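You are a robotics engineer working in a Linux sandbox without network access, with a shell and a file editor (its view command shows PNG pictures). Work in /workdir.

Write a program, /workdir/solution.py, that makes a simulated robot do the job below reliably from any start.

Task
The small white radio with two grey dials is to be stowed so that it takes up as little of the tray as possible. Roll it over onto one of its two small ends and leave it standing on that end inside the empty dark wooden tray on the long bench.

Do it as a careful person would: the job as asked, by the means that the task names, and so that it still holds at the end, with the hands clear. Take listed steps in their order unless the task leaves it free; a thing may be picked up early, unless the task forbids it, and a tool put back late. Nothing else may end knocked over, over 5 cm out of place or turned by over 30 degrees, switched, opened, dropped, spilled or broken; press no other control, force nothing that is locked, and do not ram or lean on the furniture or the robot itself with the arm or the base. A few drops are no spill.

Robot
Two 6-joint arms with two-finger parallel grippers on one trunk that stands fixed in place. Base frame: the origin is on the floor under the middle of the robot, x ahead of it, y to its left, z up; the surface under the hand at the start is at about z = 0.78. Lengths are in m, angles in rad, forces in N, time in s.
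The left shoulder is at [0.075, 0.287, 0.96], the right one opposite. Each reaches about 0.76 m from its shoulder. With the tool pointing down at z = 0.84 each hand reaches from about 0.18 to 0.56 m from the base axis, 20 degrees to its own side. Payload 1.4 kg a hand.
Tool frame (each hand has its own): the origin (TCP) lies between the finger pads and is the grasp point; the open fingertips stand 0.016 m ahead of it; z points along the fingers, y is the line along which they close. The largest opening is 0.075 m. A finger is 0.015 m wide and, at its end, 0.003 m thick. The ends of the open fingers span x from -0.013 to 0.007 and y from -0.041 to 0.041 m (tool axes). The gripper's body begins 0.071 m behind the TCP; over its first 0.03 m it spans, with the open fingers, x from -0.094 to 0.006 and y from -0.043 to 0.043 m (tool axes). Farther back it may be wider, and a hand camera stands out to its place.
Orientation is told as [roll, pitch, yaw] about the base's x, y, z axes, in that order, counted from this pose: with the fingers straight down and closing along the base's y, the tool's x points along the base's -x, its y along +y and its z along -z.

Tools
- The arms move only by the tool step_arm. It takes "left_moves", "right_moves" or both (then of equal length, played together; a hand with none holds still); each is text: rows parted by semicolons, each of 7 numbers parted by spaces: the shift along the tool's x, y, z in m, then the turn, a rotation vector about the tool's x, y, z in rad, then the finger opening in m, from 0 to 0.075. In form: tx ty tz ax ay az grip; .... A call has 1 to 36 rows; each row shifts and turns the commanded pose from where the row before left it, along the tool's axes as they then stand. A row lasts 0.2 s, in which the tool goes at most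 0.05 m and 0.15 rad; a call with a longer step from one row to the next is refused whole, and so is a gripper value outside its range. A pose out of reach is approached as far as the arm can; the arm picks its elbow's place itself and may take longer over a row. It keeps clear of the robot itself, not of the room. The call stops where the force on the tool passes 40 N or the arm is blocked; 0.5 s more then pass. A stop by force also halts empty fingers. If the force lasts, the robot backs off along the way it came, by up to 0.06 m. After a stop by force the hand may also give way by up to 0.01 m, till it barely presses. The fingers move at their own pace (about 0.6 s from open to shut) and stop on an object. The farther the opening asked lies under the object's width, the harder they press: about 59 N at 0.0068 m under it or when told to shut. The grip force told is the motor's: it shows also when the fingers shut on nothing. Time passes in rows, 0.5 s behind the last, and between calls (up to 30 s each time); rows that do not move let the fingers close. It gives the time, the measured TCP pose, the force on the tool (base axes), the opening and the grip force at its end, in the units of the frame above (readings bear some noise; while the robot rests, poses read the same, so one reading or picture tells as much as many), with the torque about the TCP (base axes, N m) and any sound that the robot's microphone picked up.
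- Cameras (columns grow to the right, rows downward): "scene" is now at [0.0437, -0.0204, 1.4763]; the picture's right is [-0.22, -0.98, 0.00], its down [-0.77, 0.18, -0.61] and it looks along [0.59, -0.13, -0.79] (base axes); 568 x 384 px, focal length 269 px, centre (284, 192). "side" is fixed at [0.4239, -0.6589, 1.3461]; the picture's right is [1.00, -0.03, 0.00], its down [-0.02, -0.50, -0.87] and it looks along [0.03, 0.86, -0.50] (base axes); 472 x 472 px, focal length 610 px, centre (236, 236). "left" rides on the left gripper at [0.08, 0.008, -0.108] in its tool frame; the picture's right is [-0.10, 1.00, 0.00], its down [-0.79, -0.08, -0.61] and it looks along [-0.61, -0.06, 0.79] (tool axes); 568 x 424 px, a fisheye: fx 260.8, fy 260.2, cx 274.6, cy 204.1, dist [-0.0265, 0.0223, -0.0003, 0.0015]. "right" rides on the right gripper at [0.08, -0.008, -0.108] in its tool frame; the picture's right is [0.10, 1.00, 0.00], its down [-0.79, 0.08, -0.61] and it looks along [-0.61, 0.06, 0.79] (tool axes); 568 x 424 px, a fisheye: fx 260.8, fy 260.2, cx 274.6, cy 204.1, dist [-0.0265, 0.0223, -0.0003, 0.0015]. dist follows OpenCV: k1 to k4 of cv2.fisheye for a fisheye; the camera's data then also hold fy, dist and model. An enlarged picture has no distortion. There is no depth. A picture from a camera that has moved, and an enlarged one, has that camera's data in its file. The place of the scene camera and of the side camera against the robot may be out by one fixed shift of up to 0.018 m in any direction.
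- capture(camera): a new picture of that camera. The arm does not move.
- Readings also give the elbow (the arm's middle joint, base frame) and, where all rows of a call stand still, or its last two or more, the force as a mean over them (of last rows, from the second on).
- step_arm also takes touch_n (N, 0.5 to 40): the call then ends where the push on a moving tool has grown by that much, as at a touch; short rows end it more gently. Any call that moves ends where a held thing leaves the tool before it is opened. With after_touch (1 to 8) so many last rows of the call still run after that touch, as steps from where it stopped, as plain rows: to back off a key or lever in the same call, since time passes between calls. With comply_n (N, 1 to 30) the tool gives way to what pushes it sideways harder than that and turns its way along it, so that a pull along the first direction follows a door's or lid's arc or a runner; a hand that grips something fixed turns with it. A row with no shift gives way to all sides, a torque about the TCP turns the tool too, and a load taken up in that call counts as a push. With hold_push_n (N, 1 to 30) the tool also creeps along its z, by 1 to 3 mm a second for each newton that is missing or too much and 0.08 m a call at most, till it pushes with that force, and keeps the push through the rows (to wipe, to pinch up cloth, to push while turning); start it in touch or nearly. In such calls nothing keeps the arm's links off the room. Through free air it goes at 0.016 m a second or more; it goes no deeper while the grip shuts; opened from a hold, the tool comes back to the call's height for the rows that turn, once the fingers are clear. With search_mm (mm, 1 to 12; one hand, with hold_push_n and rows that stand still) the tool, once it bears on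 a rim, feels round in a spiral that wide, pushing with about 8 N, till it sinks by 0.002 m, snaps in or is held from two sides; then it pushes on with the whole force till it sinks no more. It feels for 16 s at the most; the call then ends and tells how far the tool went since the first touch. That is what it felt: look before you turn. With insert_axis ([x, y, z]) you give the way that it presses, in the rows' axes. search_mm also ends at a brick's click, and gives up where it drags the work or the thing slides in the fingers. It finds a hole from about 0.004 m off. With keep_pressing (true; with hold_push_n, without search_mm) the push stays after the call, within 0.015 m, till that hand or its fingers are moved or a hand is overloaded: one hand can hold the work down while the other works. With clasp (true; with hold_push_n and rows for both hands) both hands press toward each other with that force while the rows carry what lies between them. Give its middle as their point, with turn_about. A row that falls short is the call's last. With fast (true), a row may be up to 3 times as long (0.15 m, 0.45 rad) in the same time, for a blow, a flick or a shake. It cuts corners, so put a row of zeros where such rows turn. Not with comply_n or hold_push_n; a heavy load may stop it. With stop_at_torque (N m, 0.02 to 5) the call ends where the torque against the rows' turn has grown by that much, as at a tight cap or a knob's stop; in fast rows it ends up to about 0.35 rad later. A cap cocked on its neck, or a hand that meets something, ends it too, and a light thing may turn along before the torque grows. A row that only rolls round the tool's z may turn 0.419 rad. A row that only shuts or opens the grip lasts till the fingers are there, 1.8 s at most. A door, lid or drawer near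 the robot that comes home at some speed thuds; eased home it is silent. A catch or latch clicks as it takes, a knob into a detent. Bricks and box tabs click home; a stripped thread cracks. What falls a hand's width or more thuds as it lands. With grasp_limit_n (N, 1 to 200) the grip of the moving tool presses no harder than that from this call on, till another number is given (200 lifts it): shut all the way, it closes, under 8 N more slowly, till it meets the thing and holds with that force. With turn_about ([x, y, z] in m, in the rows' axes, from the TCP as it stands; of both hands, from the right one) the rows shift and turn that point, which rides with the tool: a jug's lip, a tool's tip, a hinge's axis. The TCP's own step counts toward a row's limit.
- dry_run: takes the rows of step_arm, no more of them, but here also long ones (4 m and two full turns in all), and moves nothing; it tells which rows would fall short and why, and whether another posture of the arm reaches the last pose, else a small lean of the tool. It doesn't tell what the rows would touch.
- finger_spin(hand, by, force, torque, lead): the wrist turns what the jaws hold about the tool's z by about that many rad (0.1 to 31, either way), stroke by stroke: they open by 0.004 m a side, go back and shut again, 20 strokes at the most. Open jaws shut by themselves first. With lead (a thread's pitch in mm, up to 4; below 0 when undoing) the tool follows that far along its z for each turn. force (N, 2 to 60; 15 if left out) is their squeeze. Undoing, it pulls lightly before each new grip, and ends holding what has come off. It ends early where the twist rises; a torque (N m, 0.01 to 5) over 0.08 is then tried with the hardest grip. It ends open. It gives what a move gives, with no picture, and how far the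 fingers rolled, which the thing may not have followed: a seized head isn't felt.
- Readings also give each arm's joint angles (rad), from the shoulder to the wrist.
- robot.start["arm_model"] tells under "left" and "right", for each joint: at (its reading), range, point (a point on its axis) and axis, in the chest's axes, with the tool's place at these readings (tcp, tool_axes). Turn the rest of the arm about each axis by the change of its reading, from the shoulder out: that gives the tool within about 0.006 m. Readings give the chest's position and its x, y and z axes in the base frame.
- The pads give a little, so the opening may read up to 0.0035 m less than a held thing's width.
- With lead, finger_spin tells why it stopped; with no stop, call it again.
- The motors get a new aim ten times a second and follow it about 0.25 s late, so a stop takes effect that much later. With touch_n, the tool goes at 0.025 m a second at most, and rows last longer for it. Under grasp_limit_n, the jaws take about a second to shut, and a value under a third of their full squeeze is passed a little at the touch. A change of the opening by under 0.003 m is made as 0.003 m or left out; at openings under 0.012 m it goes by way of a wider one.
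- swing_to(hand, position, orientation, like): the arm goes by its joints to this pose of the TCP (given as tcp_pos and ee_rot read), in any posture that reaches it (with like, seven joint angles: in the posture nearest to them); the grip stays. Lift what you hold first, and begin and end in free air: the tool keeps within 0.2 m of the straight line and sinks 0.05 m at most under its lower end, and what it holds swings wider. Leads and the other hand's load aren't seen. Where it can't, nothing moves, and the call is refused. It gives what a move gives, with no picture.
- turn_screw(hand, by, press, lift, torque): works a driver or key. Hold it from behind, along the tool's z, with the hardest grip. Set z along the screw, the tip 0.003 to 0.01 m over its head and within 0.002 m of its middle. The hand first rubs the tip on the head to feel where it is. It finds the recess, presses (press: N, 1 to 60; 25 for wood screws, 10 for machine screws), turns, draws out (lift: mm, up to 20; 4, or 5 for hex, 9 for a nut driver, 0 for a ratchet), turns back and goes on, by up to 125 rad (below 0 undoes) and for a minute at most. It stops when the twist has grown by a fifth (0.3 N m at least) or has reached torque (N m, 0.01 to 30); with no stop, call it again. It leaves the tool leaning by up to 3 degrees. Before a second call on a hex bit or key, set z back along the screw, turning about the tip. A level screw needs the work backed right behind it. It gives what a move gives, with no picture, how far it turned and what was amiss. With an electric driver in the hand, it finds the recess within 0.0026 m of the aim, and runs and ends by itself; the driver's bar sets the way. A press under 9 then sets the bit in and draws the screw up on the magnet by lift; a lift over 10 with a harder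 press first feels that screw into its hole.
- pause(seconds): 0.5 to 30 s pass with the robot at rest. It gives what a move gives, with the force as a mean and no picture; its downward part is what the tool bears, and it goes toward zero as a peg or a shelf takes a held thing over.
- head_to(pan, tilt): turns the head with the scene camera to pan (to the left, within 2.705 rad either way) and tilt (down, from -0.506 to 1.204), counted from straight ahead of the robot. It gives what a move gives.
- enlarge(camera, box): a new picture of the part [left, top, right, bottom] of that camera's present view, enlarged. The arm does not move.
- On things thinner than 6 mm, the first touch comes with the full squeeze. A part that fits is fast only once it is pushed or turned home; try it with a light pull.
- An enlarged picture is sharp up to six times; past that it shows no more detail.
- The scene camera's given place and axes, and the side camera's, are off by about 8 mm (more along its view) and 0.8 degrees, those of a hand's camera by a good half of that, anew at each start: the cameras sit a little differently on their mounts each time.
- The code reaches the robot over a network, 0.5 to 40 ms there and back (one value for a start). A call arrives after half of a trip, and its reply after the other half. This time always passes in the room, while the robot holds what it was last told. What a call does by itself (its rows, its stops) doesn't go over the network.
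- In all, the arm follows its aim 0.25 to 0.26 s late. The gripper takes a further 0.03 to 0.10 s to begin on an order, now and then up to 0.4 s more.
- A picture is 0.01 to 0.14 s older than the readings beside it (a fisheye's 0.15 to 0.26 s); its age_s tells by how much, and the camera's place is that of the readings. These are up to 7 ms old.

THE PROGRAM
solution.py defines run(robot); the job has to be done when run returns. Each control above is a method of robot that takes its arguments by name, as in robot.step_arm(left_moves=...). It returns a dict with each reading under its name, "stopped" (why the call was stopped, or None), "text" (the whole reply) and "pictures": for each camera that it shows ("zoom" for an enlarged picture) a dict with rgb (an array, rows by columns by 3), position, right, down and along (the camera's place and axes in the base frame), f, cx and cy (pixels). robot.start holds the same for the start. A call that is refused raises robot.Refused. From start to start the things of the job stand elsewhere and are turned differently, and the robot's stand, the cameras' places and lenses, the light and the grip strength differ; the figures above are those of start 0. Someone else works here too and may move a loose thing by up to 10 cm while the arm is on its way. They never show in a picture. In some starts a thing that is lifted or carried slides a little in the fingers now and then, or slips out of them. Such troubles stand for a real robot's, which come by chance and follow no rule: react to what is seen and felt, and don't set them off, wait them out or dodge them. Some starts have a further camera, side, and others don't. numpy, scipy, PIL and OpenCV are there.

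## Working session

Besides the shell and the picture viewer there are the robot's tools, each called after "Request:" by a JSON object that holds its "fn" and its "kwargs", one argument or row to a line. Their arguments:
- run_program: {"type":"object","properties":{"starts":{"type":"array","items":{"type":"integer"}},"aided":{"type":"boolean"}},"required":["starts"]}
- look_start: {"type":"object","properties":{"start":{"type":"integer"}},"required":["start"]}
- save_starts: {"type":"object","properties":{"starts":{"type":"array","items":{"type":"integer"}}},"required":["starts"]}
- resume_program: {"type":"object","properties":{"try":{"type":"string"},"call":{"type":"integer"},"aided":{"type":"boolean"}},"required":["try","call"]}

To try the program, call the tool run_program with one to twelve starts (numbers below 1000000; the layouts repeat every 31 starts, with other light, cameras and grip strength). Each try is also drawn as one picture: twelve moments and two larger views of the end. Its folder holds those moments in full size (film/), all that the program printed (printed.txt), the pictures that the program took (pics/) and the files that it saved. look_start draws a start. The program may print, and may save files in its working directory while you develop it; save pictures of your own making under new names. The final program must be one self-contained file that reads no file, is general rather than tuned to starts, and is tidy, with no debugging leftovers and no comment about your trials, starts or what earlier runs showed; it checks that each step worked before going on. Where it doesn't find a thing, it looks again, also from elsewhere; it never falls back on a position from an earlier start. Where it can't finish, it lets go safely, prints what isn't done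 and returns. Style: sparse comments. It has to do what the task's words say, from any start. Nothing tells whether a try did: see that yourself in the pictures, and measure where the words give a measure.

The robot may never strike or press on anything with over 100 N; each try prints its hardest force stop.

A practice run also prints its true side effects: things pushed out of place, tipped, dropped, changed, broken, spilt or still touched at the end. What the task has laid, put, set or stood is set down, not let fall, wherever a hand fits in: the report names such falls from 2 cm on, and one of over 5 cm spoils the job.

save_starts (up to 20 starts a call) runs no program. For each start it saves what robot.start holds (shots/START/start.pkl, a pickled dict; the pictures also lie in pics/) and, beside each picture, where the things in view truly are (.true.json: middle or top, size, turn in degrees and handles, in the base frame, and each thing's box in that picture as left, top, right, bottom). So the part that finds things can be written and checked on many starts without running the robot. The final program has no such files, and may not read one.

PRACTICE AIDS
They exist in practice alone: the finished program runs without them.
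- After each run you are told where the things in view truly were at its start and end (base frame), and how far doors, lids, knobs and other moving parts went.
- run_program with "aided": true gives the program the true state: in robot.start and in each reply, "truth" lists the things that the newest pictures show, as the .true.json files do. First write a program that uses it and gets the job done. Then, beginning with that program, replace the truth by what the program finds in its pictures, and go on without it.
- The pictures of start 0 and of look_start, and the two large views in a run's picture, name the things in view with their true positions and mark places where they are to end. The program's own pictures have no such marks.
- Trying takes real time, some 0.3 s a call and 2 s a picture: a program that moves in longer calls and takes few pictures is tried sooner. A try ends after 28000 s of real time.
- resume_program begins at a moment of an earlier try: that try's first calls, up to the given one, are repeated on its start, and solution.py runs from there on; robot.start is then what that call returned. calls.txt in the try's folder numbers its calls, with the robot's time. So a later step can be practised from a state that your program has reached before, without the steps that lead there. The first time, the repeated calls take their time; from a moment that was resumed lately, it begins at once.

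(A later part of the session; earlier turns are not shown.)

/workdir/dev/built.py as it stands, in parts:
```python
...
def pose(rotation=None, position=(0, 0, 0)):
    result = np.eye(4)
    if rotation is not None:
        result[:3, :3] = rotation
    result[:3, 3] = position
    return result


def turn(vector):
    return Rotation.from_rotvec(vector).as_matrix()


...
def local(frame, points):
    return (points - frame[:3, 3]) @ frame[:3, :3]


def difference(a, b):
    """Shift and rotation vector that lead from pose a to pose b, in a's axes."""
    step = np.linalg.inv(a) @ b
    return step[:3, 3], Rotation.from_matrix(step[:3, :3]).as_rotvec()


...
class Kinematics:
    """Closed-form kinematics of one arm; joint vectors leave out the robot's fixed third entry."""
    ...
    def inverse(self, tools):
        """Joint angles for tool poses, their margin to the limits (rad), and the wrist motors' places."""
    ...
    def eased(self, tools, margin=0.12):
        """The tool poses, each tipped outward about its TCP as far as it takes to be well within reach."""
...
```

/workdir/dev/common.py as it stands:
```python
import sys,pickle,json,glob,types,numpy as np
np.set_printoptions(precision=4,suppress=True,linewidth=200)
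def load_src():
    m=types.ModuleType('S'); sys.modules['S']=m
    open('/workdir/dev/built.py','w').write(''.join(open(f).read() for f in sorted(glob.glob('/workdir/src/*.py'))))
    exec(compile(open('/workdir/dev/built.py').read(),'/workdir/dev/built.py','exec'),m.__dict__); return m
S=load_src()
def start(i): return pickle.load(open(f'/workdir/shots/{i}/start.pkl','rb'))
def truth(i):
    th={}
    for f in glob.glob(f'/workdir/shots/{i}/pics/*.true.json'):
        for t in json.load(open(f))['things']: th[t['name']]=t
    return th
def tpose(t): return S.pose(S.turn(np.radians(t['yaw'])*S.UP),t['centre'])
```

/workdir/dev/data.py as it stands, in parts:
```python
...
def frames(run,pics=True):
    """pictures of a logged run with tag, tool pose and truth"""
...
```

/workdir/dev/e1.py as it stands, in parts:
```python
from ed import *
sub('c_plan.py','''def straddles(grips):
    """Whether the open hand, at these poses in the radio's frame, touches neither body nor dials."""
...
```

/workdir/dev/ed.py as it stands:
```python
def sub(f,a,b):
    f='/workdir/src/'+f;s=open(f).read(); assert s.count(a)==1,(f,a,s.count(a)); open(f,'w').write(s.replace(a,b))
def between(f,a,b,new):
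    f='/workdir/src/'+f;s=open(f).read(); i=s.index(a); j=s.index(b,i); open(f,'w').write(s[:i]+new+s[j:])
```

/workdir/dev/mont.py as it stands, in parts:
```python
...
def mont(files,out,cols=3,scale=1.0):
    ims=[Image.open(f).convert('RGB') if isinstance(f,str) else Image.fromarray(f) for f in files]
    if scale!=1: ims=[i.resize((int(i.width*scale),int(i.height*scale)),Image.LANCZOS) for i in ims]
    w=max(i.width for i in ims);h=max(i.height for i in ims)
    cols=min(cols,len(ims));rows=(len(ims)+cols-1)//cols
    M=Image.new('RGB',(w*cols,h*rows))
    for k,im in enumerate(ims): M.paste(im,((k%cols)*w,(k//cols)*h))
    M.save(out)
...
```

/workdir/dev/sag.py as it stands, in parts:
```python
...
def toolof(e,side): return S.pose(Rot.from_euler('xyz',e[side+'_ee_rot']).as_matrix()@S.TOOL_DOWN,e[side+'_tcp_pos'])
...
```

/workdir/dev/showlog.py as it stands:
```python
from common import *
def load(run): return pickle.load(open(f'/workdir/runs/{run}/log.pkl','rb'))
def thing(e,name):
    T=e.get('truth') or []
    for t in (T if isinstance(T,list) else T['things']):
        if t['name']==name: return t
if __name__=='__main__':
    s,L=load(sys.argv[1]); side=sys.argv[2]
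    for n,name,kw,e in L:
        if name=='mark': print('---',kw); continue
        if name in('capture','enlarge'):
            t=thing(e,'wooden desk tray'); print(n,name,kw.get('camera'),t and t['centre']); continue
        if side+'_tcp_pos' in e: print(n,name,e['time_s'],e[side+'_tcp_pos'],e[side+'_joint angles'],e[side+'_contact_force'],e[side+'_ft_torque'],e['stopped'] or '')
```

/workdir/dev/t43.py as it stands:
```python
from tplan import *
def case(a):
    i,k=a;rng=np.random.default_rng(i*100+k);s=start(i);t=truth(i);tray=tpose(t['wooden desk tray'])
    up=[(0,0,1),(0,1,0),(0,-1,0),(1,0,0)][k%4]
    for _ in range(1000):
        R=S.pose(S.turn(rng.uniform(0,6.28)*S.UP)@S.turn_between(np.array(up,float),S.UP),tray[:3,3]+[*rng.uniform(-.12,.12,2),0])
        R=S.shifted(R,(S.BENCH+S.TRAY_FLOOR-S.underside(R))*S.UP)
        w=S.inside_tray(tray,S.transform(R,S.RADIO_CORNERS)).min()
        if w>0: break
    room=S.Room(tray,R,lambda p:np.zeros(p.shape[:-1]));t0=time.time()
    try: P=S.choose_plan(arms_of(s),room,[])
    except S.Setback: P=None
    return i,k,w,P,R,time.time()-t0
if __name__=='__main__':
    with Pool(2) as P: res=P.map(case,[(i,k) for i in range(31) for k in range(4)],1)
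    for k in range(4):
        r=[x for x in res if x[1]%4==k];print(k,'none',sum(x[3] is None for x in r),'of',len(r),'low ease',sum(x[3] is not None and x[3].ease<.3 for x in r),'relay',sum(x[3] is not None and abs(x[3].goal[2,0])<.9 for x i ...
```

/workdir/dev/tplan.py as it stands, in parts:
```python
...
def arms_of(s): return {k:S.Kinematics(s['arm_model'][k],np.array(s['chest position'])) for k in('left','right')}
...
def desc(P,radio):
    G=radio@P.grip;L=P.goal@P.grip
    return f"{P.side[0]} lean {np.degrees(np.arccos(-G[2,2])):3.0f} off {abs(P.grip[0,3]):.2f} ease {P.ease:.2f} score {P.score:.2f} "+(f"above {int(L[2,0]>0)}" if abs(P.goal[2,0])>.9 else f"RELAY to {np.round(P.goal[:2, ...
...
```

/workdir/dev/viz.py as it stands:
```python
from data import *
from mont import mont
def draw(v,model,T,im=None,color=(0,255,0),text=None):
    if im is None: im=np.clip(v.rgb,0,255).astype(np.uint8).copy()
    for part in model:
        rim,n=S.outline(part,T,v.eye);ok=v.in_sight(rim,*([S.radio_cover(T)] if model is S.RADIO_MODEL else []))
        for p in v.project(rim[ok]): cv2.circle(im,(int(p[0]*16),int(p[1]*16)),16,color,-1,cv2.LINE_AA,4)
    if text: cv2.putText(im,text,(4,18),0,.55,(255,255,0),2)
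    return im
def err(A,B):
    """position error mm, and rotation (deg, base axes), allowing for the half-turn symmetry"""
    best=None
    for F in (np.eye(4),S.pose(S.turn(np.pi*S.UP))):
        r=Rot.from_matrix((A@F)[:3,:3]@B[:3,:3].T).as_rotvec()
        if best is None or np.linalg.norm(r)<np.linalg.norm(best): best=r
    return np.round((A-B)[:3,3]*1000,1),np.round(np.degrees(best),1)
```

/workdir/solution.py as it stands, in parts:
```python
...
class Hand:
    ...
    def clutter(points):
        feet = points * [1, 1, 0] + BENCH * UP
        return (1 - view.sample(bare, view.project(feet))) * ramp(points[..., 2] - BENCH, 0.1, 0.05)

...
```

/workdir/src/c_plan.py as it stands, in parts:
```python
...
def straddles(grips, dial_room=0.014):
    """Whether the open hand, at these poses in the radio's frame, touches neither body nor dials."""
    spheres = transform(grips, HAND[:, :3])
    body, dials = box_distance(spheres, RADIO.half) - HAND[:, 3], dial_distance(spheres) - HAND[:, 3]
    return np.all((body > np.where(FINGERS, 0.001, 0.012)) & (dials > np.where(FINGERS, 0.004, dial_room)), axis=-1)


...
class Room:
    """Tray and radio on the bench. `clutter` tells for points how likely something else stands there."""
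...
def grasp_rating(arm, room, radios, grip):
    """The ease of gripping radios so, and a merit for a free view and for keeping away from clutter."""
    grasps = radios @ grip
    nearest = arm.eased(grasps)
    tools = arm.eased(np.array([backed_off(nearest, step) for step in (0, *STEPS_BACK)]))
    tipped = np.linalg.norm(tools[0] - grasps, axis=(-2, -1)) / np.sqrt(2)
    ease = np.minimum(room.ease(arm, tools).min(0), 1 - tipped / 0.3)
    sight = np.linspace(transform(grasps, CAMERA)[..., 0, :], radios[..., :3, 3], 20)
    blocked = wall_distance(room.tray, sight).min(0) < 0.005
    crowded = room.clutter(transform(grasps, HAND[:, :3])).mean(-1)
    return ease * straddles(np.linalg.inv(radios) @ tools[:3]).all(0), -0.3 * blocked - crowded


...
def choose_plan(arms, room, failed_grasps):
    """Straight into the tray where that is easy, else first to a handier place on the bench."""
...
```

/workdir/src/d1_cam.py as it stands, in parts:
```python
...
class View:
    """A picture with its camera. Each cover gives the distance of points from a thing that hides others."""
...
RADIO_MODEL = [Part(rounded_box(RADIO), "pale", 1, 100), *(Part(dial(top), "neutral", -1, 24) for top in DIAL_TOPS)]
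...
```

```bash
cd /workdir/dev && python rep.py -f 036_start35 | cut -c1-170 | head -40; python showlog.py 036_start35 right | head -24 | cut -c1-220;  python showlog.py 036_start35 left | sed -n 8,24p | cut -c1-220
```

```text
== 036_start35
   4 true radio [0.625, -0.059, 0.815] yaw -162.0 tilt 0 tray [0.475, 0.178]
   5 survey radio [0.624, -0.053, 0.815] up [ 0. -0.  1.] tray [0.476, 0.185]
   5 plan left lean 45 off 0.03 ease 0.33 goal [0.476, 0.185, 0.859] cam up True
       8 true radio [0.625, -0.059, 0.815] tilt 0 foot 0.78 in tool [0.017, 0.002, 0.138] w 0.075
       8 /sight_radio bias rot [ 1.3  2.8 -0.8] goal [0.476, 0.185, 0.859]
       10 true radio [0.625, -0.059, 0.815] tilt 0 foot 0.78 in tool [-0.02, -0.009, 0.103] w 0.075
       10 /sight_radio bias rot [1.  2.7 1.2] goal [0.476, 0.185, 0.859]
   13 SETBACK something is in the hand's way
   13 SETBACK something is in the hand's way
     13 withdraw t 25.0 off [0.014, 0.046]
   19 true radio [0.643, -0.059, 0.815] yaw -154.0 tilt 0 tray [0.475, 0.178]
   20 survey radio [0.642, -0.053, 0.815] up [ 0. -0.  1.] tray [0.475, 0.185]
   20 plan right lean 45 off 0.02 ease 0.33 goal [0.429, 0.132, 0.859] cam up True
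       23 true radio [0.643, -0.059, 0.815] tilt 0 foot 0.78 in tool [0.016, -0.008, 0.129] w 0.075
       23 /sight_radio bias rot [ 1.6  4.  -3.7] goal [0.429, 0.132, 0.859]
       26 true radio [0.643, -0.059, 0.815] tilt 0 foot 0.78 in tool [-0.018, 0.003, 0.09] w 0.075
       26 /sight_radio bias rot [ 1.4  3.9 -3.9] goal [0.429, 0.132, 0.859]
       28 true radio [0.643, -0.059, 0.815] tilt 0 foot 0.78 in tool [-0.016, 0.005, 0.059] w 0.075
       28 /sight_radio bias rot [ 1.   3.4 -3.4] goal [0.429, 0.132, 0.859]
       30 true radio [0.643, -0.059, 0.815] tilt 0 foot 0.78 in tool [-0.009, 0.004, 0.001] w 0.075
       30 /sight_radio bias rot [ 2.7  1.1 -0.4] goal [0.429, 0.132, 0.859]
     30 grasp t 56.3 off [0.001, 0.003]
       34 true radio [0.644, -0.062, 0.917] tilt 0 foot 0.882 in tool [-0.006, 0.001, 0.003] w 0.0598
       34 grip [-0.012, -0.001, 0.012] lean 44
     34 cross t 62.2 off [0.002, 0.009]
       38 true radio [0.42, 0.133, 0.919] tilt 1 foot 0.883 in tool [-0.009, 0.005, 0.006] w 0.0598
       38 grip [-0.011, -0.001, 0.012] lean 45
   39 true radio [0.42, 0.133, 0.919] yaw -127.0 tilt 1 tray [0.475, 0.178]
       39 /sight_tray bias rot [ 0.5  3.6 -3.2] goal [0.429, 0.132, 0.859]
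     39 roll t 68.5 off [0.003, 0.005]
       42 true radio [0.432, 0.141, 0.891] tilt 87 foot 0.814 in tool [-0.012, -0.009, 0.005] w 0.0598
       42 grip [-0.01, -0.0, 0.013] lean 45
       42 /sight_tray bias rot [ 1.2 -0.2 -2.8] goal [0.429, 0.132, 0.859]
     42 touch_down t 82.1 off [0.003, 0.01]
       49 true radio [0.428, 0.126, 0.859] tilt 90 foot 0.784 in tool [-0.01, -0.009, 0.004] w 0.0598
       49 grip [-0.01, -0.0, 0.013] lean 45
       49 /sight_tray bias rot [ 1.3 -0.  -2.7] goal [0.429, 0.132, 0.859]
     49 withdraw t 91.7 off [0.001, 0.008]
   56 true radio [0.427, 0.126, 0.859] yaw -156.0 tilt 90 tray [0.475, 0.178]
--- survey
1 step_arm 5.0 [0.2677, -0.4554, 1.0237] [-0.546, 0.094, 0.0, 1.552, 1.487, 1.583, -0.543] [-1.3, 0.1, -0.4] [0.02, 0.02, 0.05] 
2 step_arm 7.4 [0.2644, -0.4258, 1.009] [-0.548, 0.049, 0.0, 1.66, 1.433, 1.574, -0.002] [0.0, 0.2, -0.7] [-0.04, 0.01, 0.02] 
3 head_to 8.6 [0.2645, -0.4258, 1.009] [-0.548, 0.049, 0.0, 1.662, 1.431, 1.574, -0.002] [1.6, -0.5, 0.8] [-0.04, 0.02, 0.02] 
4 capture scene [0.475, 0.178, 0.807]
5 enlarge scene [0.475, 0.178, 0.807]
--- /survey
--- plan
--- approach
6 step_arm 18.2 [0.2643, -0.4258, 1.009] [-0.548, 0.047, 0.0, 1.662, 1.431, 1.574, -0.002] [1.9, -0.9, 0.5] [-0.02, 0.08, 0.03] 
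7 pause 20.2 [0.2643, -0.4258, 1.009] [-0.548, 0.047, 0.0, 1.662, 1.431, 1.574, -0.002] [1.8, -0.1, 0.9] [-0.06, 0.05, 0.0] 
--- sight_radio
8 capture left [0.475, 0.178, 0.807]
--- fit
--- fit
--- fit
--- fit
--- fit
--- fit
--- fit
--- fit
--- fit
--- fit
--- /sight_radio
--- plan
--- approach
6 step_arm 18.2 [0.5268, -0.0745, 0.9123] [0.815, 0.932, 0.0, 0.916, 0.67, 2.293, 0.939] [-2.7, 3.0, 0.7] [0.07, 0.12, -0.1] 
7 pause 20.2 [0.5269, -0.0743, 0.9124] [0.815, 0.932, 0.0, 0.916, 0.67, 2.293, 0.939] [-4.6, 2.3, 0.9] [0.02, 0.05, -0.07] 
--- sight_radio
8 capture left [0.475, 0.178, 0.807]
--- fit
--- fit
--- fit
--- fit
--- fit
--- fit
--- fit
--- fit
--- fit
--- fit
--- /sight_radioException ignored on flushing sys.stdout:
BrokenPipeError: [Errno 32] Broken pipe
```

```bash
cd /workdir/dev && python showlog.py 036_start35 left 2>/dev/null | grep -v '^--- fit' | sed -n 10,34p | cut -c1-220; cat > t68.py <<'EOF'
from t47 import *
run=sys.argv[1];s,L=load(run);ims=[]
for f in frames(run):
    if f['n'] in map(int,sys.argv[2:]):
        n=f['n'];b=[e for m,name,kw,e in L if name=='mark' and kw=='/sight_radio' and m==n][0]['bias'];r=[e for m,name,kw,e in L if name=='mark' and kw=='sight_radio' and m==n][0]['room_radio']
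        side=f['side'];v=View(f['pic']);print(n,np.round((np.linalg.inv(f['tool'])@b@r)[:3],3));ims.append(draw(v,RADIO_MODEL,b@r,text=str(n)))
        for m,name,kw,e in L:
            if name=='mark' and kw=='fit' and m==n: print('   ',np.round(e['sighting'][1],2),np.round(e['sighting'][2],2),np.round(local(f['tool'],e['sighting'][0][:3,3]),3))
mont(ims,'/workdir/pics/a.png',2)
EOF
python t68.py 036_start35 8 10
```

```text
6 step_arm 18.2 [0.5268, -0.0745, 0.9123] [0.815, 0.932, 0.0, 0.916, 0.67, 2.293, 0.939] [-2.7, 3.0, 0.7] [0.07, 0.12, -0.1] 
7 pause 20.2 [0.5269, -0.0743, 0.9124] [0.815, 0.932, 0.0, 0.916, 0.67, 2.293, 0.939] [-4.6, 2.3, 0.9] [0.02, 0.05, -0.07] 
--- sight_radio
8 capture left [0.475, 0.178, 0.807]
--- /sight_radio
--- way_in
--- /way_in
--- advance
9 step_arm 21.9 [0.5314, -0.0698, 0.8612] [0.801, 0.965, 0.0, 1.056, 0.489, 2.276, 0.913] [-8.3, 8.9, -0.2] [-0.07, -0.1, 0.01] 
--- sight_radio
10 capture left [0.475, 0.178, 0.807]
--- /sight_radio
--- /advance
--- way_in
--- /way_in
--- advance
11 step_arm 23.5 [0.567, -0.0748, 0.8448] [0.763, 1.08, 0.0, 0.935, 0.415, 2.262, 0.904] [-8.1, 5.6, 1.5] [0.0, -0.07, 0.04] 
12 step_arm 24.2 [0.5719, -0.0762, 0.8444] [0.761, 1.103, 0.0, 0.902, 0.417, 2.267, 0.906] [-3.2, -0.2, 3.6] [-0.03, 0.02, -0.05] 
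13 step_arm 25.0 [0.5733, -0.0762, 0.8431] [0.759, 1.103, 0.0, 0.909, 0.401, 2.267, 0.906] [-7.2, 5.5, 4.8] [0.0, -0.05, -0.06] 
--- setback
--- /advance
--- setback
--- /approach
--- withdraw
14 step_arm 26.1 [0.5734, -0.0762, 0.8433] [0.759, 1.103, 0.0, 0.909, 0.401, 2.267, 0.906] [-5.0, 2.3, 4.4] [-0.08, -0.09, -0.09] Traceback (most recent call last):
  File "/workdir/dev/t68.py", line 5, in <module>
    n=f['n'];b=[e for m,name,kw,e in L if name=='mark' and kw=='/sight_radio' and m==n][0]['bias'];r=[e for m,name,kw,e in L if name=='mark' and kw=='sight_radio' and m==n][0]['room_radio']
                                                                                                     ~~~~~~~~~~~~~~~~~~~~~~~~~~~~~~~~~~~~~~~~~~~~~~~~~~~~~~~~~~~~~~~~~~~~~~~^^^
IndexError: list index out of range
```

```bash
cd /workdir/dev && sed -i "s/;r=\[e for m,name,kw,e in L if name=='mark' and kw=='sight_radio' and m==n\]/;r=[e for m,name,kw,e in L if name=='mark' and kw=='sight_radio' and m==n-1]/" t68.py && python t68.py 036_start35 8 10; python - <<'EOF'
from sag import *
s,L=load('036_start35');side='left'
arm=S.Kinematics(s['arm_model'][side],np.array(s['chest position']));aim=toolof(s,side)
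for n,name,kw,e in L:
    if name=='step_arm' and side+'_moves' in kw and n<16:
        for row in kw[side+'_moves'].split(';'):
            v=np.array(row.split(),float);aim=aim@S.pose(S.turn(v[3:6]),v[:3])
        T=toolof(e,side);q=np.array(e[side+'_joint angles'])[arm.MOVING]
        print(n,len(kw[side+'_moves'].split(';')),'aim',np.round(aim[:3,3],3),'tool',T[:3,3],'q-aim',np.round(q-arm.inverse(aim)[0],3),'margin',np.round(arm.inverse(aim)[1],3),e['text'][:0])
    if name=='mark' and kw=='withdraw' and n<16: print('target',e['target'][:3,3],arm.inverse(e['target'])[:2])
print(arm.limits.T)
EOF
```

```text
8 [[ 0.585  0.147 -0.798  0.02 ]
 [-0.01  -0.982 -0.189  0.011]
 [-0.811  0.119 -0.572  0.148]]
    [0.94 0.71 1.  ] [0.77 0.3  0.78] [0.02  0.011 0.148]
    [0.94 0.71 1.  ] [0.77 0.3  0.78] [0.02  0.011 0.148]
    [0.94 0.71 1.  ] [0.77 0.3  0.78] [0.02  0.011 0.148]
    [0.94 0.71 1.  ] [0.76 0.3  0.78] [0.02  0.011 0.149]
    [0.94 0.71 1.  ] [0.77 0.3  0.78] [0.02  0.011 0.148]
    [0.94 0.71 1.  ] [0.77 0.3  0.78] [0.02  0.011 0.148]
    [0.94 0.71 1.  ] [0.76 0.3  0.78] [0.02  0.011 0.149]
    [0.94 0.71 1.  ] [0.77 0.3  0.78] [0.02  0.011 0.148]
    [0.94 0.71 1.  ] [0.77 0.3  0.78] [0.02  0.011 0.148]
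    [0.94 0.71 1.  ] [0.76 0.3  0.78] [0.02  0.011 0.149]
10 [[ 0.596  0.108 -0.796 -0.016]
 [-0.053 -0.983 -0.173  0.   ]
 [-0.801  0.146 -0.58   0.128]]
    [0.91 0.58 1.  ] [0.68 0.2  0.47] [-0.014  0.001  0.124]
    [0.91 0.58 1.  ] [0.68 0.2  0.47] [-0.014  0.001  0.124]
    [0.91 0.58 1.  ] [0.68 0.2  0.47] [-0.014  0.001  0.124]
    [0.91 0.58 1.  ] [0.68 0.2  0.47] [-0.014  0.001  0.124]
    [0.91 0.58 1.  ] [0.68 0.2  0.47] [-0.014  0.001  0.124]
    [0.91 0.58 1.  ] [0.68 0.2  0.47] [-0.014  0.001  0.124]
    [0.91 0.58 1.  ] [0.68 0.2  0.47] [-0.014  0.001  0.124]
    [0.89 0.62 1.  ] [0.62 0.26 0.83] [-0.016  0.     0.128]
    [0.91 0.58 1.  ] [0.68 0.2  0.47] [-0.014  0.001  0.124]
    [0.91 0.58 1.  ] [0.68 0.2  0.47] [-0.014  0.001  0.124]
1 22 aim [0.264 0.426 1.01 ] tool [0.2643 0.4249 1.0104] q-aim [ 0.005 -0.    -0.002  0.003  0.003  0.005] margin 0.1 
6 31 aim [ 0.53  -0.075  0.908] tool [ 0.5268 -0.0745  0.9123] q-aim [-0.    -0.019  0.011  0.008 -0.012 -0.009] margin 0.652 
9 3 aim [ 0.534 -0.068  0.854] tool [ 0.5314 -0.0698  0.8612] q-aim [ 0.006 -0.023  0.02  -0.011  0.006  0.   ] margin 0.837 
11 3 aim [ 0.57  -0.068  0.829] tool [ 0.567  -0.0748  0.8448] q-aim [ 0.011 -0.038  0.019 -0.01  -0.003  0.003] margin 0.679 
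12 1 aim [ 0.571 -0.062  0.82 ] tool [ 0.5719 -0.0762  0.8444] q-aim [ 0.014 -0.036 -0.003 -0.02  -0.005  0.005] margin 0.651 
13 1 aim [ 0.567 -0.056  0.811] tool [ 0.5733 -0.0762  0.8431] q-aim [ 0.016 -0.04  -0.012 -0.045 -0.008  0.007] margin 0.691 
target [ 0.5682 -0.0682  0.8326] (array([0.756 , 1.108 , 0.9219, 0.4295, 2.2703, 0.905 ]), np.float64(0.6939049216976438))
14 3 aim [ 0.567 -0.056  0.811] tool [ 0.5734 -0.0762  0.8433] q-aim [ 0.016 -0.04  -0.012 -0.045 -0.008  0.007] margin 0.691 
15 11 aim [ 0.499 -0.08   0.886] tool [ 0.5019 -0.0796  0.8783] q-aim [-0.005  0.02  -0.007 -0.012 -0.006 -0.006] margin 0.766 
[[-2.5831 -1.5359  0.0349 -1.5359  0.0349 -2.0595]
 [ 3.0194  2.0595  3.0543  1.5359  3.1067  2.0595]]
```

View /workdir/pics/a.png

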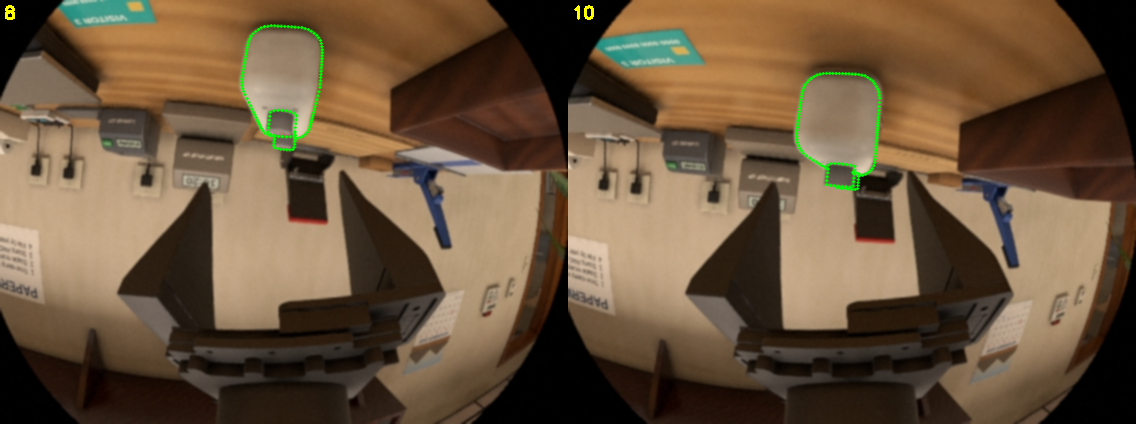

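```bash
cd /workdir/dev && python - <<'EOF'
from sag import *
s,L=load('036_start35');side='left'
arm=S.Kinematics(s['arm_model'][side],np.array(s['chest position']))
for n,name,kw,e in L:
    if n>13: break
    if name=='mark' and kw in('way_in','advance'):
        G=e['bias']@e['room_radio']@e['grip']
        print(n,kw,'grasp q',arm.inverse(G)[:2],'eased turn',S.difference(G,arm.eased(G,margin=.04))[1],'target vs grasp',S.difference(G,e['target']))
        print(e['grip'])
    if name=='step_arm': print(n,'tool vs grasp',S.difference(G,toolof(e,side)) if n>8 else '')
EOF
cat /workdir/runs/030_start35/printed.txt
```

```text
1 tool vs grasp 
2 tool vs grasp 
6 tool vs grasp 
8 way_in grasp q (array([0.6948, 1.4476, 0.2402, 1.0078, 2.1901, 0.8293]), np.float64(-1.5159738504061462)) eased turn [ 0.1322 -0.1529 -0.1294] target vs grasp (array([-0.0142,  0.0092, -0.123 ]), array([ 0.1272, -0.1651, -0.1439]))
[[ 0.7071 -0.     -0.7071  0.03  ]
 [ 0.     -1.     -0.      0.    ]
 [-0.7071 -0.     -0.7071  0.004 ]
 [ 0.      0.      0.      1.    ]]
8 advance grasp q (array([0.6948, 1.4476, 0.2402, 1.0078, 2.1901, 0.8293]), np.float64(-1.5159738504061462)) eased turn [ 0.1322 -0.1529 -0.1294] target vs grasp (array([-0.0142,  0.0092, -0.123 ]), array([ 0.1272, -0.1651, -0.1439]))
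[[ 0.7071 -0.     -0.7071  0.03  ]
 [ 0.     -1.     -0.      0.    ]
 [-0.7071 -0.     -0.7071  0.004 ]
 [ 0.      0.      0.      1.    ]]
9 tool vs grasp (array([ 0.0161,  0.0111, -0.0842]), array([ 0.1334, -0.1542, -0.124 ]))
10 way_in grasp q (array([0.6843, 1.467 , 0.2402, 0.9989, 2.1988, 0.856 ]), np.float64(-1.8309076735213656)) eased turn [ 0.1578 -0.1732 -0.1533] target vs grasp (array([ 0.0145,  0.0151, -0.0976]), array([ 0.1535, -0.1491, -0.1025]))
[[ 0.7071 -0.     -0.7071  0.03  ]
 [ 0.     -1.     -0.      0.    ]
 [-0.7071 -0.     -0.7071  0.004 ]
 [ 0.      0.      0.      1.    ]]
10 advance grasp q (array([0.6843, 1.467 , 0.2402, 0.9989, 2.1988, 0.856 ]), np.float64(-1.8309076735213656)) eased turn [ 0.1578 -0.1732 -0.1533] target vs grasp (array([ 0.0145,  0.0151, -0.0976]), array([ 0.1535, -0.1491, -0.1025]))
[[ 0.7071 -0.     -0.7071  0.03  ]
 [ 0.     -1.     -0.      0.    ]
 [-0.7071 -0.     -0.7071  0.004 ]
 [ 0.      0.      0.      1.    ]]
11 tool vs grasp (array([ 0.0041, -0.0002, -0.065 ]), array([ 0.1859, -0.1792, -0.1644]))
12 tool vs grasp (array([ 0.0012, -0.0031, -0.062 ]), array([ 0.1862, -0.1872, -0.1745]))
13 tool vs grasp (array([ 0.0011, -0.0036, -0.0601]), array([ 0.1892, -0.193 , -0.1791]))
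Done: the radio stands on its end inside the tray.
```

```bash
cd /workdir/dev && python rep.py 030_start35 | cut -c1-150; cat > t69.py <<'EOF'
from tplan import *
if __name__=='__main__':
    with Pool(2) as P: res=P.map(case,[(i,k) for i in range(31) for k in range(6)],1)
    print('none',sum(r[3] is None for r in res),'relay',sum(r[3] is not None and abs(r[3].goal[2,0])<.9 for r in res))
    for i,k,xy,p,R,t in res:
        if not p: print(i,k,xy,'NONE');continue
        arm=arms_of(start(i))[p.side];G=R@p.grip;E=arm.eased(G);d=S.difference(G,E)[1]
        if np.linalg.norm(d)>.07 or p.ease<.4 or abs(p.goal[2,0])<.9: print(i,k,np.round(xy,2),desc(p,R),'tip',np.round(d,2))
EOF
python t69.py; python - <<'EOF'
from sag import *
import glob
for d in sorted(glob.glob('/workdir/runs/*/log.pkl')):
    run=d.split('/')[-2]
    if int(run[:3])<18: continue
    s,L=load(run);cur=None
    for n,name,kw,e in L:
        if name!='mark': continue
        if kw=='approach': cur=[None,None,n];arm=S.Kinematics(s['arm_model'][e['side']],np.array(s['chest position']))
        if kw=='way_in' and cur: G=e['bias']@e['room_radio']@e['grip'];cur[0]=S.difference(G,arm.eased(G,margin=.04))[1];cur[1]=np.abs(e['grip'][:3,1]).argmax()
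        if kw=='setback' and cur and len(cur)==3: cur.append(e['why'][:30])
        if kw=='/approach' and cur:
            if cur[0] is not None and (np.linalg.norm(cur[0])>.05 or (len(cur)>3 and 'no longer' not in cur[3])): print(run,cur[2],np.round(cur[0],2),cur[1],cur[3:])
            cur=None
EOF
```

```text
== 030_start35
   4 true radio [0.625, -0.059, 0.815] yaw -162.0 tilt 0 tray [0.475, 0.178]
   5 survey radio [0.624, -0.053, 0.815] up [ 0. -0.  1.] tray [0.476, 0.185]
   5 plan left lean 45 off 0.03 ease 0.33 goal [0.476, 0.185, 0.859] cam up True
   40 true radio [0.477, 0.171, 0.859] yaw 106.0 tilt 90 tray [0.475, 0.178]
   41 survey radio [0.477, 0.177, 0.859] up [ 1. -0.  0.] tray [0.476, 0.185]
none 0 relay 5
0 1 [ 0.65 -0.15] r lean  25 off 0.02 ease 0.27 score 1.09 RELAY to [ 0.57 -0.24] 67 tip [0.19 0.08 0.09]
3 0 [ 0.58 -0.04] r lean  20 off 0.00 ease 0.43 score 1.30 RELAY to [ 0.53 -0.08] 176 tip [-0.07 -0.12  0.02]
4 3 [0.59 0.01] l lean  40 off 0.03 ease 0.31 score 0.59 RELAY to [ 0.57 -0.04] 178 tip [-0.  0.  0.]
7 1 [ 0.64 -0.15] r lean  25 off 0.02 ease 0.73 score 0.77 above 0 tip [0.06 0.04 0.03]
7 5 [ 0.61 -0.09] l lean  35 off 0.04 ease 0.73 score 1.02 above 1 tip [-0.01 -0.08  0.01]
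16 2 [ 0.57 -0.11] r lean  25 off 0.01 ease 0.60 score 0.96 above 1 tip [-0.11 -0.01  0.05]
18 1 [ 0.56 -0.1 ] l lean  45 off 0.03 ease 0.73 score 1.19 above 1 tip [-0.05 -0.05  0.05]
20 1 [ 0.64 -0.12] r lean  25 off 0.03 ease 0.53 score 0.76 above 1 tip [-0.1  -0.09  0.05]
20 2 [ 0.65 -0.13] r lean  25 off 0.02 ease 0.40 score 0.68 above 1 tip [-0.12 -0.12  0.06]
24 1 [ 0.61 -0.01] r lean  30 off 0.00 ease 0.01 score 0.70 RELAY to [ 0.57 -0.08] 166 tip [-0.04 -0.13  0.03]
30 4 [ 0.63 -0.  ] r lean  40 off 0.03 ease 0.33 score 0.96 RELAY to [ 0.57 -0.04] -94 tip [-0.13  0.1  -0.11]
027_start4 5 [ 0.13 -0.15 -0.13] 1 ['the radio is no longer where i']
028_start18 15 [-0.05 -0.07  0.05] 1 []
030_start34 5 [-0.06 -0.1   0.02] 1 ['the radio is no longer where i']
030_start35 5 [ 0.13 -0.15 -0.13] 1 []
030_start39 5 [-0.03 -0.05  0.01] 1 ['the radio is no longer where i']
030_start39 18 [-0.05 -0.12  0.05] 1 []
034_start3105 17 [-0.01 -0.08  0.01] 1 []
035_start0 17 [-0.05 -0.17  0.05] 1 []
035_start0 54 [-0.06 -0.18  0.05] 1 []
035_start0 90 [-0.2  -0.06  0.12] 1 []
036_start35 5 [ 0.16 -0.17 -0.15] 1 ["something is in the hand's way"]
```

```bash
cd /workdir/dev && cat > e5.py <<'EOF'
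from ed import *
sub('c_plan.py','''    ease = np.minimum(room.ease(arm, tools).min(0), 1 - tipped / 0.3)
''','''    skewed = np.linalg.norm((tools[0] - grasps)[..., :3, 1], axis=-1)
    ease = np.minimum(room.ease(arm, tools).min(0), 1 - np.maximum(tipped / 0.3, skewed / 0.18))
''')
EOF
python e5.py; sed -i "s/np.linalg.norm(d)>.07 or p.ease<.4/np.linalg.norm(d)>.07 or p.ease<.4 or i==4/" t69.py; python t69.py; python - <<'EOF'
from tplan import *
s,L=pickle.load(open('/workdir/runs/036_start35/log.pkl','rb'))
for e in [e for n,name,kw,e in L if name=='mark' and kw=='/survey'][:2]:
    room=S.Room(e['room_tray'],e['room_radio'],lambda p:np.zeros(p.shape[:-1]));A=arms_of(s)
    p=S.choose_plan(A,room,[]);G=room.radio@p.grip;print(desc(p,room.radio),S.difference(G,A[p.side].eased(G))[1])
EOF
```

```text
none 1 relay 4
0 1 [ 0.6472 -0.1469] NONE
3 0 [ 0.58 -0.04] r lean  20 off 0.00 ease 0.43 score 1.30 RELAY to [ 0.53 -0.08] 176 tip [-0.07 -0.12  0.02]
4 0 [ 0.62 -0.06] r lean  45 off 0.02 ease 0.54 score 0.77 above 1 tip [-0.  0.  0.]
4 1 [ 0.56 -0.  ] l lean  45 off 0.03 ease 0.83 score 1.30 above 1 tip [-0.  0.  0.]
4 2 [ 0.6  -0.01] l lean  50 off 0.02 ease 0.82 score 1.41 above 1 tip [ 0. -0.  0.]
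4 3 [0.59 0.01] l lean  40 off 0.03 ease 0.31 score 0.59 RELAY to [ 0.57 -0.04] 178 tip [-0.  0.  0.]
4 4 [ 0.57 -0.04] l lean  50 off 0.02 ease 0.82 score 1.41 above 1 tip [ 0. -0.  0.]
4 5 [ 0.55 -0.05] l lean  45 off 0.02 ease 0.91 score 1.42 above 1 tip [-0.  0.  0.]
7 5 [ 0.61 -0.09] l lean  35 off 0.04 ease 0.73 score 1.02 above 1 tip [-0.01 -0.08  0.01]
16 2 [ 0.57 -0.11] r lean  30 off 0.00 ease 0.34 score 0.65 above 1 tip [-0.1  -0.02  0.06]
20 1 [ 0.64 -0.12] r lean  25 off 0.03 ease 0.40 score 0.60 above 1 tip [-0.1  -0.09  0.05]
20 2 [ 0.65 -0.13] r lean  25 off 0.03 ease 0.33 score 0.52 above 1 tip [-0.11 -0.1   0.05]
24 1 [ 0.61 -0.01] r lean  30 off 0.00 ease 0.01 score 0.70 RELAY to [ 0.57 -0.08] 166 tip [-0.04 -0.13  0.03]
30 4 [ 0.63 -0.  ] r lean  45 off 0.03 ease 0.10 score 0.67 RELAY to [ 0.57 -0.04] -94 tip [-0.11  0.09 -0.11]
r lean  40 off 0.03 ease 0.50 score 0.60 above 1 [-0.  0. -0.]
r lean  40 off 0.03 ease 0.50 score 0.60 above 1 [ 0. -0. -0.]
```

```bash
cd /workdir/dev && cat > e6.py <<'EOF'
from ed import *
sub('c_plan.py','''    ease = np.minimum(room.ease(arm, tools).min(0), 1 - np.maximum(tipped / 0.3, skewed / 0.18))
''','''    ease = np.min([room.ease(arm, tools).min(0), 1 - tipped / 0.3, np.exp(-(skewed / 0.13) ** 2)], axis=0)
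''')
EOF
python e6.py; python t69.py; python t43.py; cd /workdir; ./build.sh final; python dev/lint.py; awk 'length>120' solution.py; cp solution.py solution_037.py
```

```text
none 0 relay 5
0 1 [ 0.65 -0.15] r lean  10 off 0.00 ease 0.02 score 0.90 RELAY to [ 0.45 -0.2 ] -53 tip [0.25 0.11 0.04]
3 0 [ 0.58 -0.04] r lean  20 off 0.00 ease 0.43 score 1.30 RELAY to [ 0.53 -0.08] 176 tip [-0.07 -0.12  0.02]
4 0 [ 0.62 -0.06] r lean  45 off 0.02 ease 0.54 score 0.77 above 1 tip [-0.  0.  0.]
4 1 [ 0.56 -0.  ] l lean  45 off 0.03 ease 0.83 score 1.30 above 1 tip [-0.  0.  0.]
4 2 [ 0.6  -0.01] l lean  50 off 0.02 ease 0.82 score 1.41 above 1 tip [ 0. -0.  0.]
4 3 [0.59 0.01] l lean  40 off 0.03 ease 0.31 score 0.59 RELAY to [ 0.57 -0.04] 178 tip [-0.  0.  0.]
4 4 [ 0.57 -0.04] l lean  50 off 0.02 ease 0.82 score 1.41 above 1 tip [ 0. -0.  0.]
4 5 [ 0.55 -0.05] l lean  45 off 0.02 ease 0.91 score 1.42 above 1 tip [-0.  0.  0.]
7 1 [ 0.64 -0.15] r lean  25 off 0.02 ease 0.73 score 0.77 above 0 tip [0.06 0.04 0.03]
7 5 [ 0.61 -0.09] l lean  35 off 0.04 ease 0.73 score 1.02 above 1 tip [-0.01 -0.08  0.01]
16 2 [ 0.57 -0.11] r lean  30 off 0.00 ease 0.43 score 0.76 above 1 tip [-0.1  -0.02  0.06]
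18 1 [ 0.56 -0.1 ] l lean  45 off 0.03 ease 0.73 score 1.19 above 1 tip [-0.05 -0.05  0.05]
20 1 [ 0.64 -0.12] r lean  25 off 0.03 ease 0.50 score 0.73 above 1 tip [-0.1  -0.09  0.05]
20 2 [ 0.65 -0.13] r lean  25 off 0.03 ease 0.42 score 0.63 above 1 tip [-0.11 -0.1   0.05]
24 1 [ 0.61 -0.01] r lean  30 off 0.00 ease 0.01 score 0.70 RELAY to [ 0.57 -0.08] 166 tip [-0.04 -0.13  0.03]
30 4 [ 0.63 -0.  ] r lean  35 off 0.03 ease 0.11 score 1.03 RELAY to [ 0.57 -0.04] -94 tip [-0.16  0.11 -0.11]
0 none 1 of 31 low ease 1 relay 1 walls of none [3]
1 none 1 of 31 low ease 2 relay 3 walls of none [0]
2 none 2 of 31 low ease 1 relay 2 walls of none [8, 6]
3 none 0 of 31 low ease 0 relay 0 walls of none []
1312 solution.py
attrs never read set()
```

```bash
cd /workdir/dev && cat > e7.py <<'EOF'
from ed import *
sub('c_plan.py','''    skewed = np.linalg.norm((tools[0] - grasps)[..., :3, 1], axis=-1)
    ease = np.min([room.ease(arm, tools).min(0), 1 - tipped / 0.3, np.exp(-(skewed / 0.13) ** 2)], axis=0)
''','''    ease = np.minimum(room.ease(arm, tools).min(0), 1 - tipped / 0.3)
    ease = ease * straddles(np.linalg.inv(radios) @ tools[:3]).all(0)
    skewed = np.linalg.norm((tools[0] - grasps)[..., :3, 1], axis=-1)
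''')
sub('c_plan.py','''    return ease * straddles(np.linalg.inv(radios) @ tools[:3]).all(0), -0.3 * blocked - crowded
''','''    return ease, -15 * skewed ** 2 - 0.3 * blocked - crowded
''')
sub('c_plan.py','''"""The ease of gripping radios so, and a merit for a free view and for keeping away from clutter."""''','''"""The ease of gripping radios so, and a merit for square fingers, a free view and distance from clutter."""''')
EOF
python e7.py; python t69.py; python - <<'EOF'
from tplan import *
s,L=pickle.load(open('/workdir/runs/036_start35/log.pkl','rb'))
for e in [e for n,name,kw,e in L if name=='mark' and kw=='/survey'][:2]:
    room=S.Room(e['room_tray'],e['room_radio'],lambda p:np.zeros(p.shape[:-1]));A=arms_of(s)
    p=S.choose_plan(A,room,[]);G=room.radio@p.grip;print(desc(p,room.radio),S.difference(G,A[p.side].eased(G))[1])
EOF
cd /workdir; ./build.sh final; python dev/lint.py; awk 'length>120' solution.py; cp solution.py solution_037.py
```

```text
none 0 relay 5
0 1 [ 0.65 -0.15] r lean  25 off 0.02 ease 0.27 score 0.46 RELAY to [ 0.57 -0.24] 67 tip [0.19 0.08 0.09]
3 0 [ 0.58 -0.04] r lean  25 off 0.00 ease 0.40 score 1.25 RELAY to [ 0.53 -0.08] 176 tip [-0.03 -0.05  0.01]
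4 0 [ 0.62 -0.06] r lean  45 off 0.02 ease 0.54 score 0.77 above 1 tip [-0.  0.  0.]
4 1 [ 0.56 -0.  ] l lean  45 off 0.03 ease 0.83 score 1.30 above 1 tip [-0.  0.  0.]
4 2 [ 0.6  -0.01] l lean  50 off 0.02 ease 0.82 score 1.41 above 1 tip [ 0. -0.  0.]
4 3 [0.59 0.01] l lean  40 off 0.03 ease 0.31 score 0.59 RELAY to [ 0.57 -0.04] 178 tip [-0.  0.  0.]
4 4 [ 0.57 -0.04] l lean  50 off 0.02 ease 0.82 score 1.41 above 1 tip [ 0. -0.  0.]
4 5 [ 0.55 -0.05] l lean  45 off 0.02 ease 0.91 score 1.42 above 1 tip [-0.  0.  0.]
7 5 [ 0.61 -0.09] l lean  35 off 0.04 ease 0.73 score 1.02 above 1 tip [-0.01 -0.08  0.01]
16 2 [ 0.57 -0.11] r lean  25 off 0.01 ease 0.60 score 0.75 above 1 tip [-0.11 -0.01  0.05]
20 1 [ 0.64 -0.12] r lean  25 off 0.03 ease 0.53 score 0.59 above 1 tip [-0.1  -0.09  0.05]
20 2 [ 0.65 -0.13] r lean  25 off 0.03 ease 0.45 score 0.44 above 1 tip [-0.11 -0.1   0.05]
24 1 [ 0.61 -0.01] r lean  30 off 0.00 ease 0.01 score 0.66 RELAY to [ 0.57 -0.08] 166 tip [-0.04 -0.13  0.03]
30 4 [ 0.63 -0.  ] r lean  40 off 0.03 ease 0.33 score 0.50 RELAY to [ 0.57 -0.04] -94 tip [-0.13  0.1  -0.11]
r lean  40 off 0.03 ease 0.50 score 0.60 above 1 [-0.  0. -0.]
r lean  40 off 0.03 ease 0.50 score 0.60 above 1 [ 0. -0. -0.]
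1313 solution.py
attrs never read set()
```

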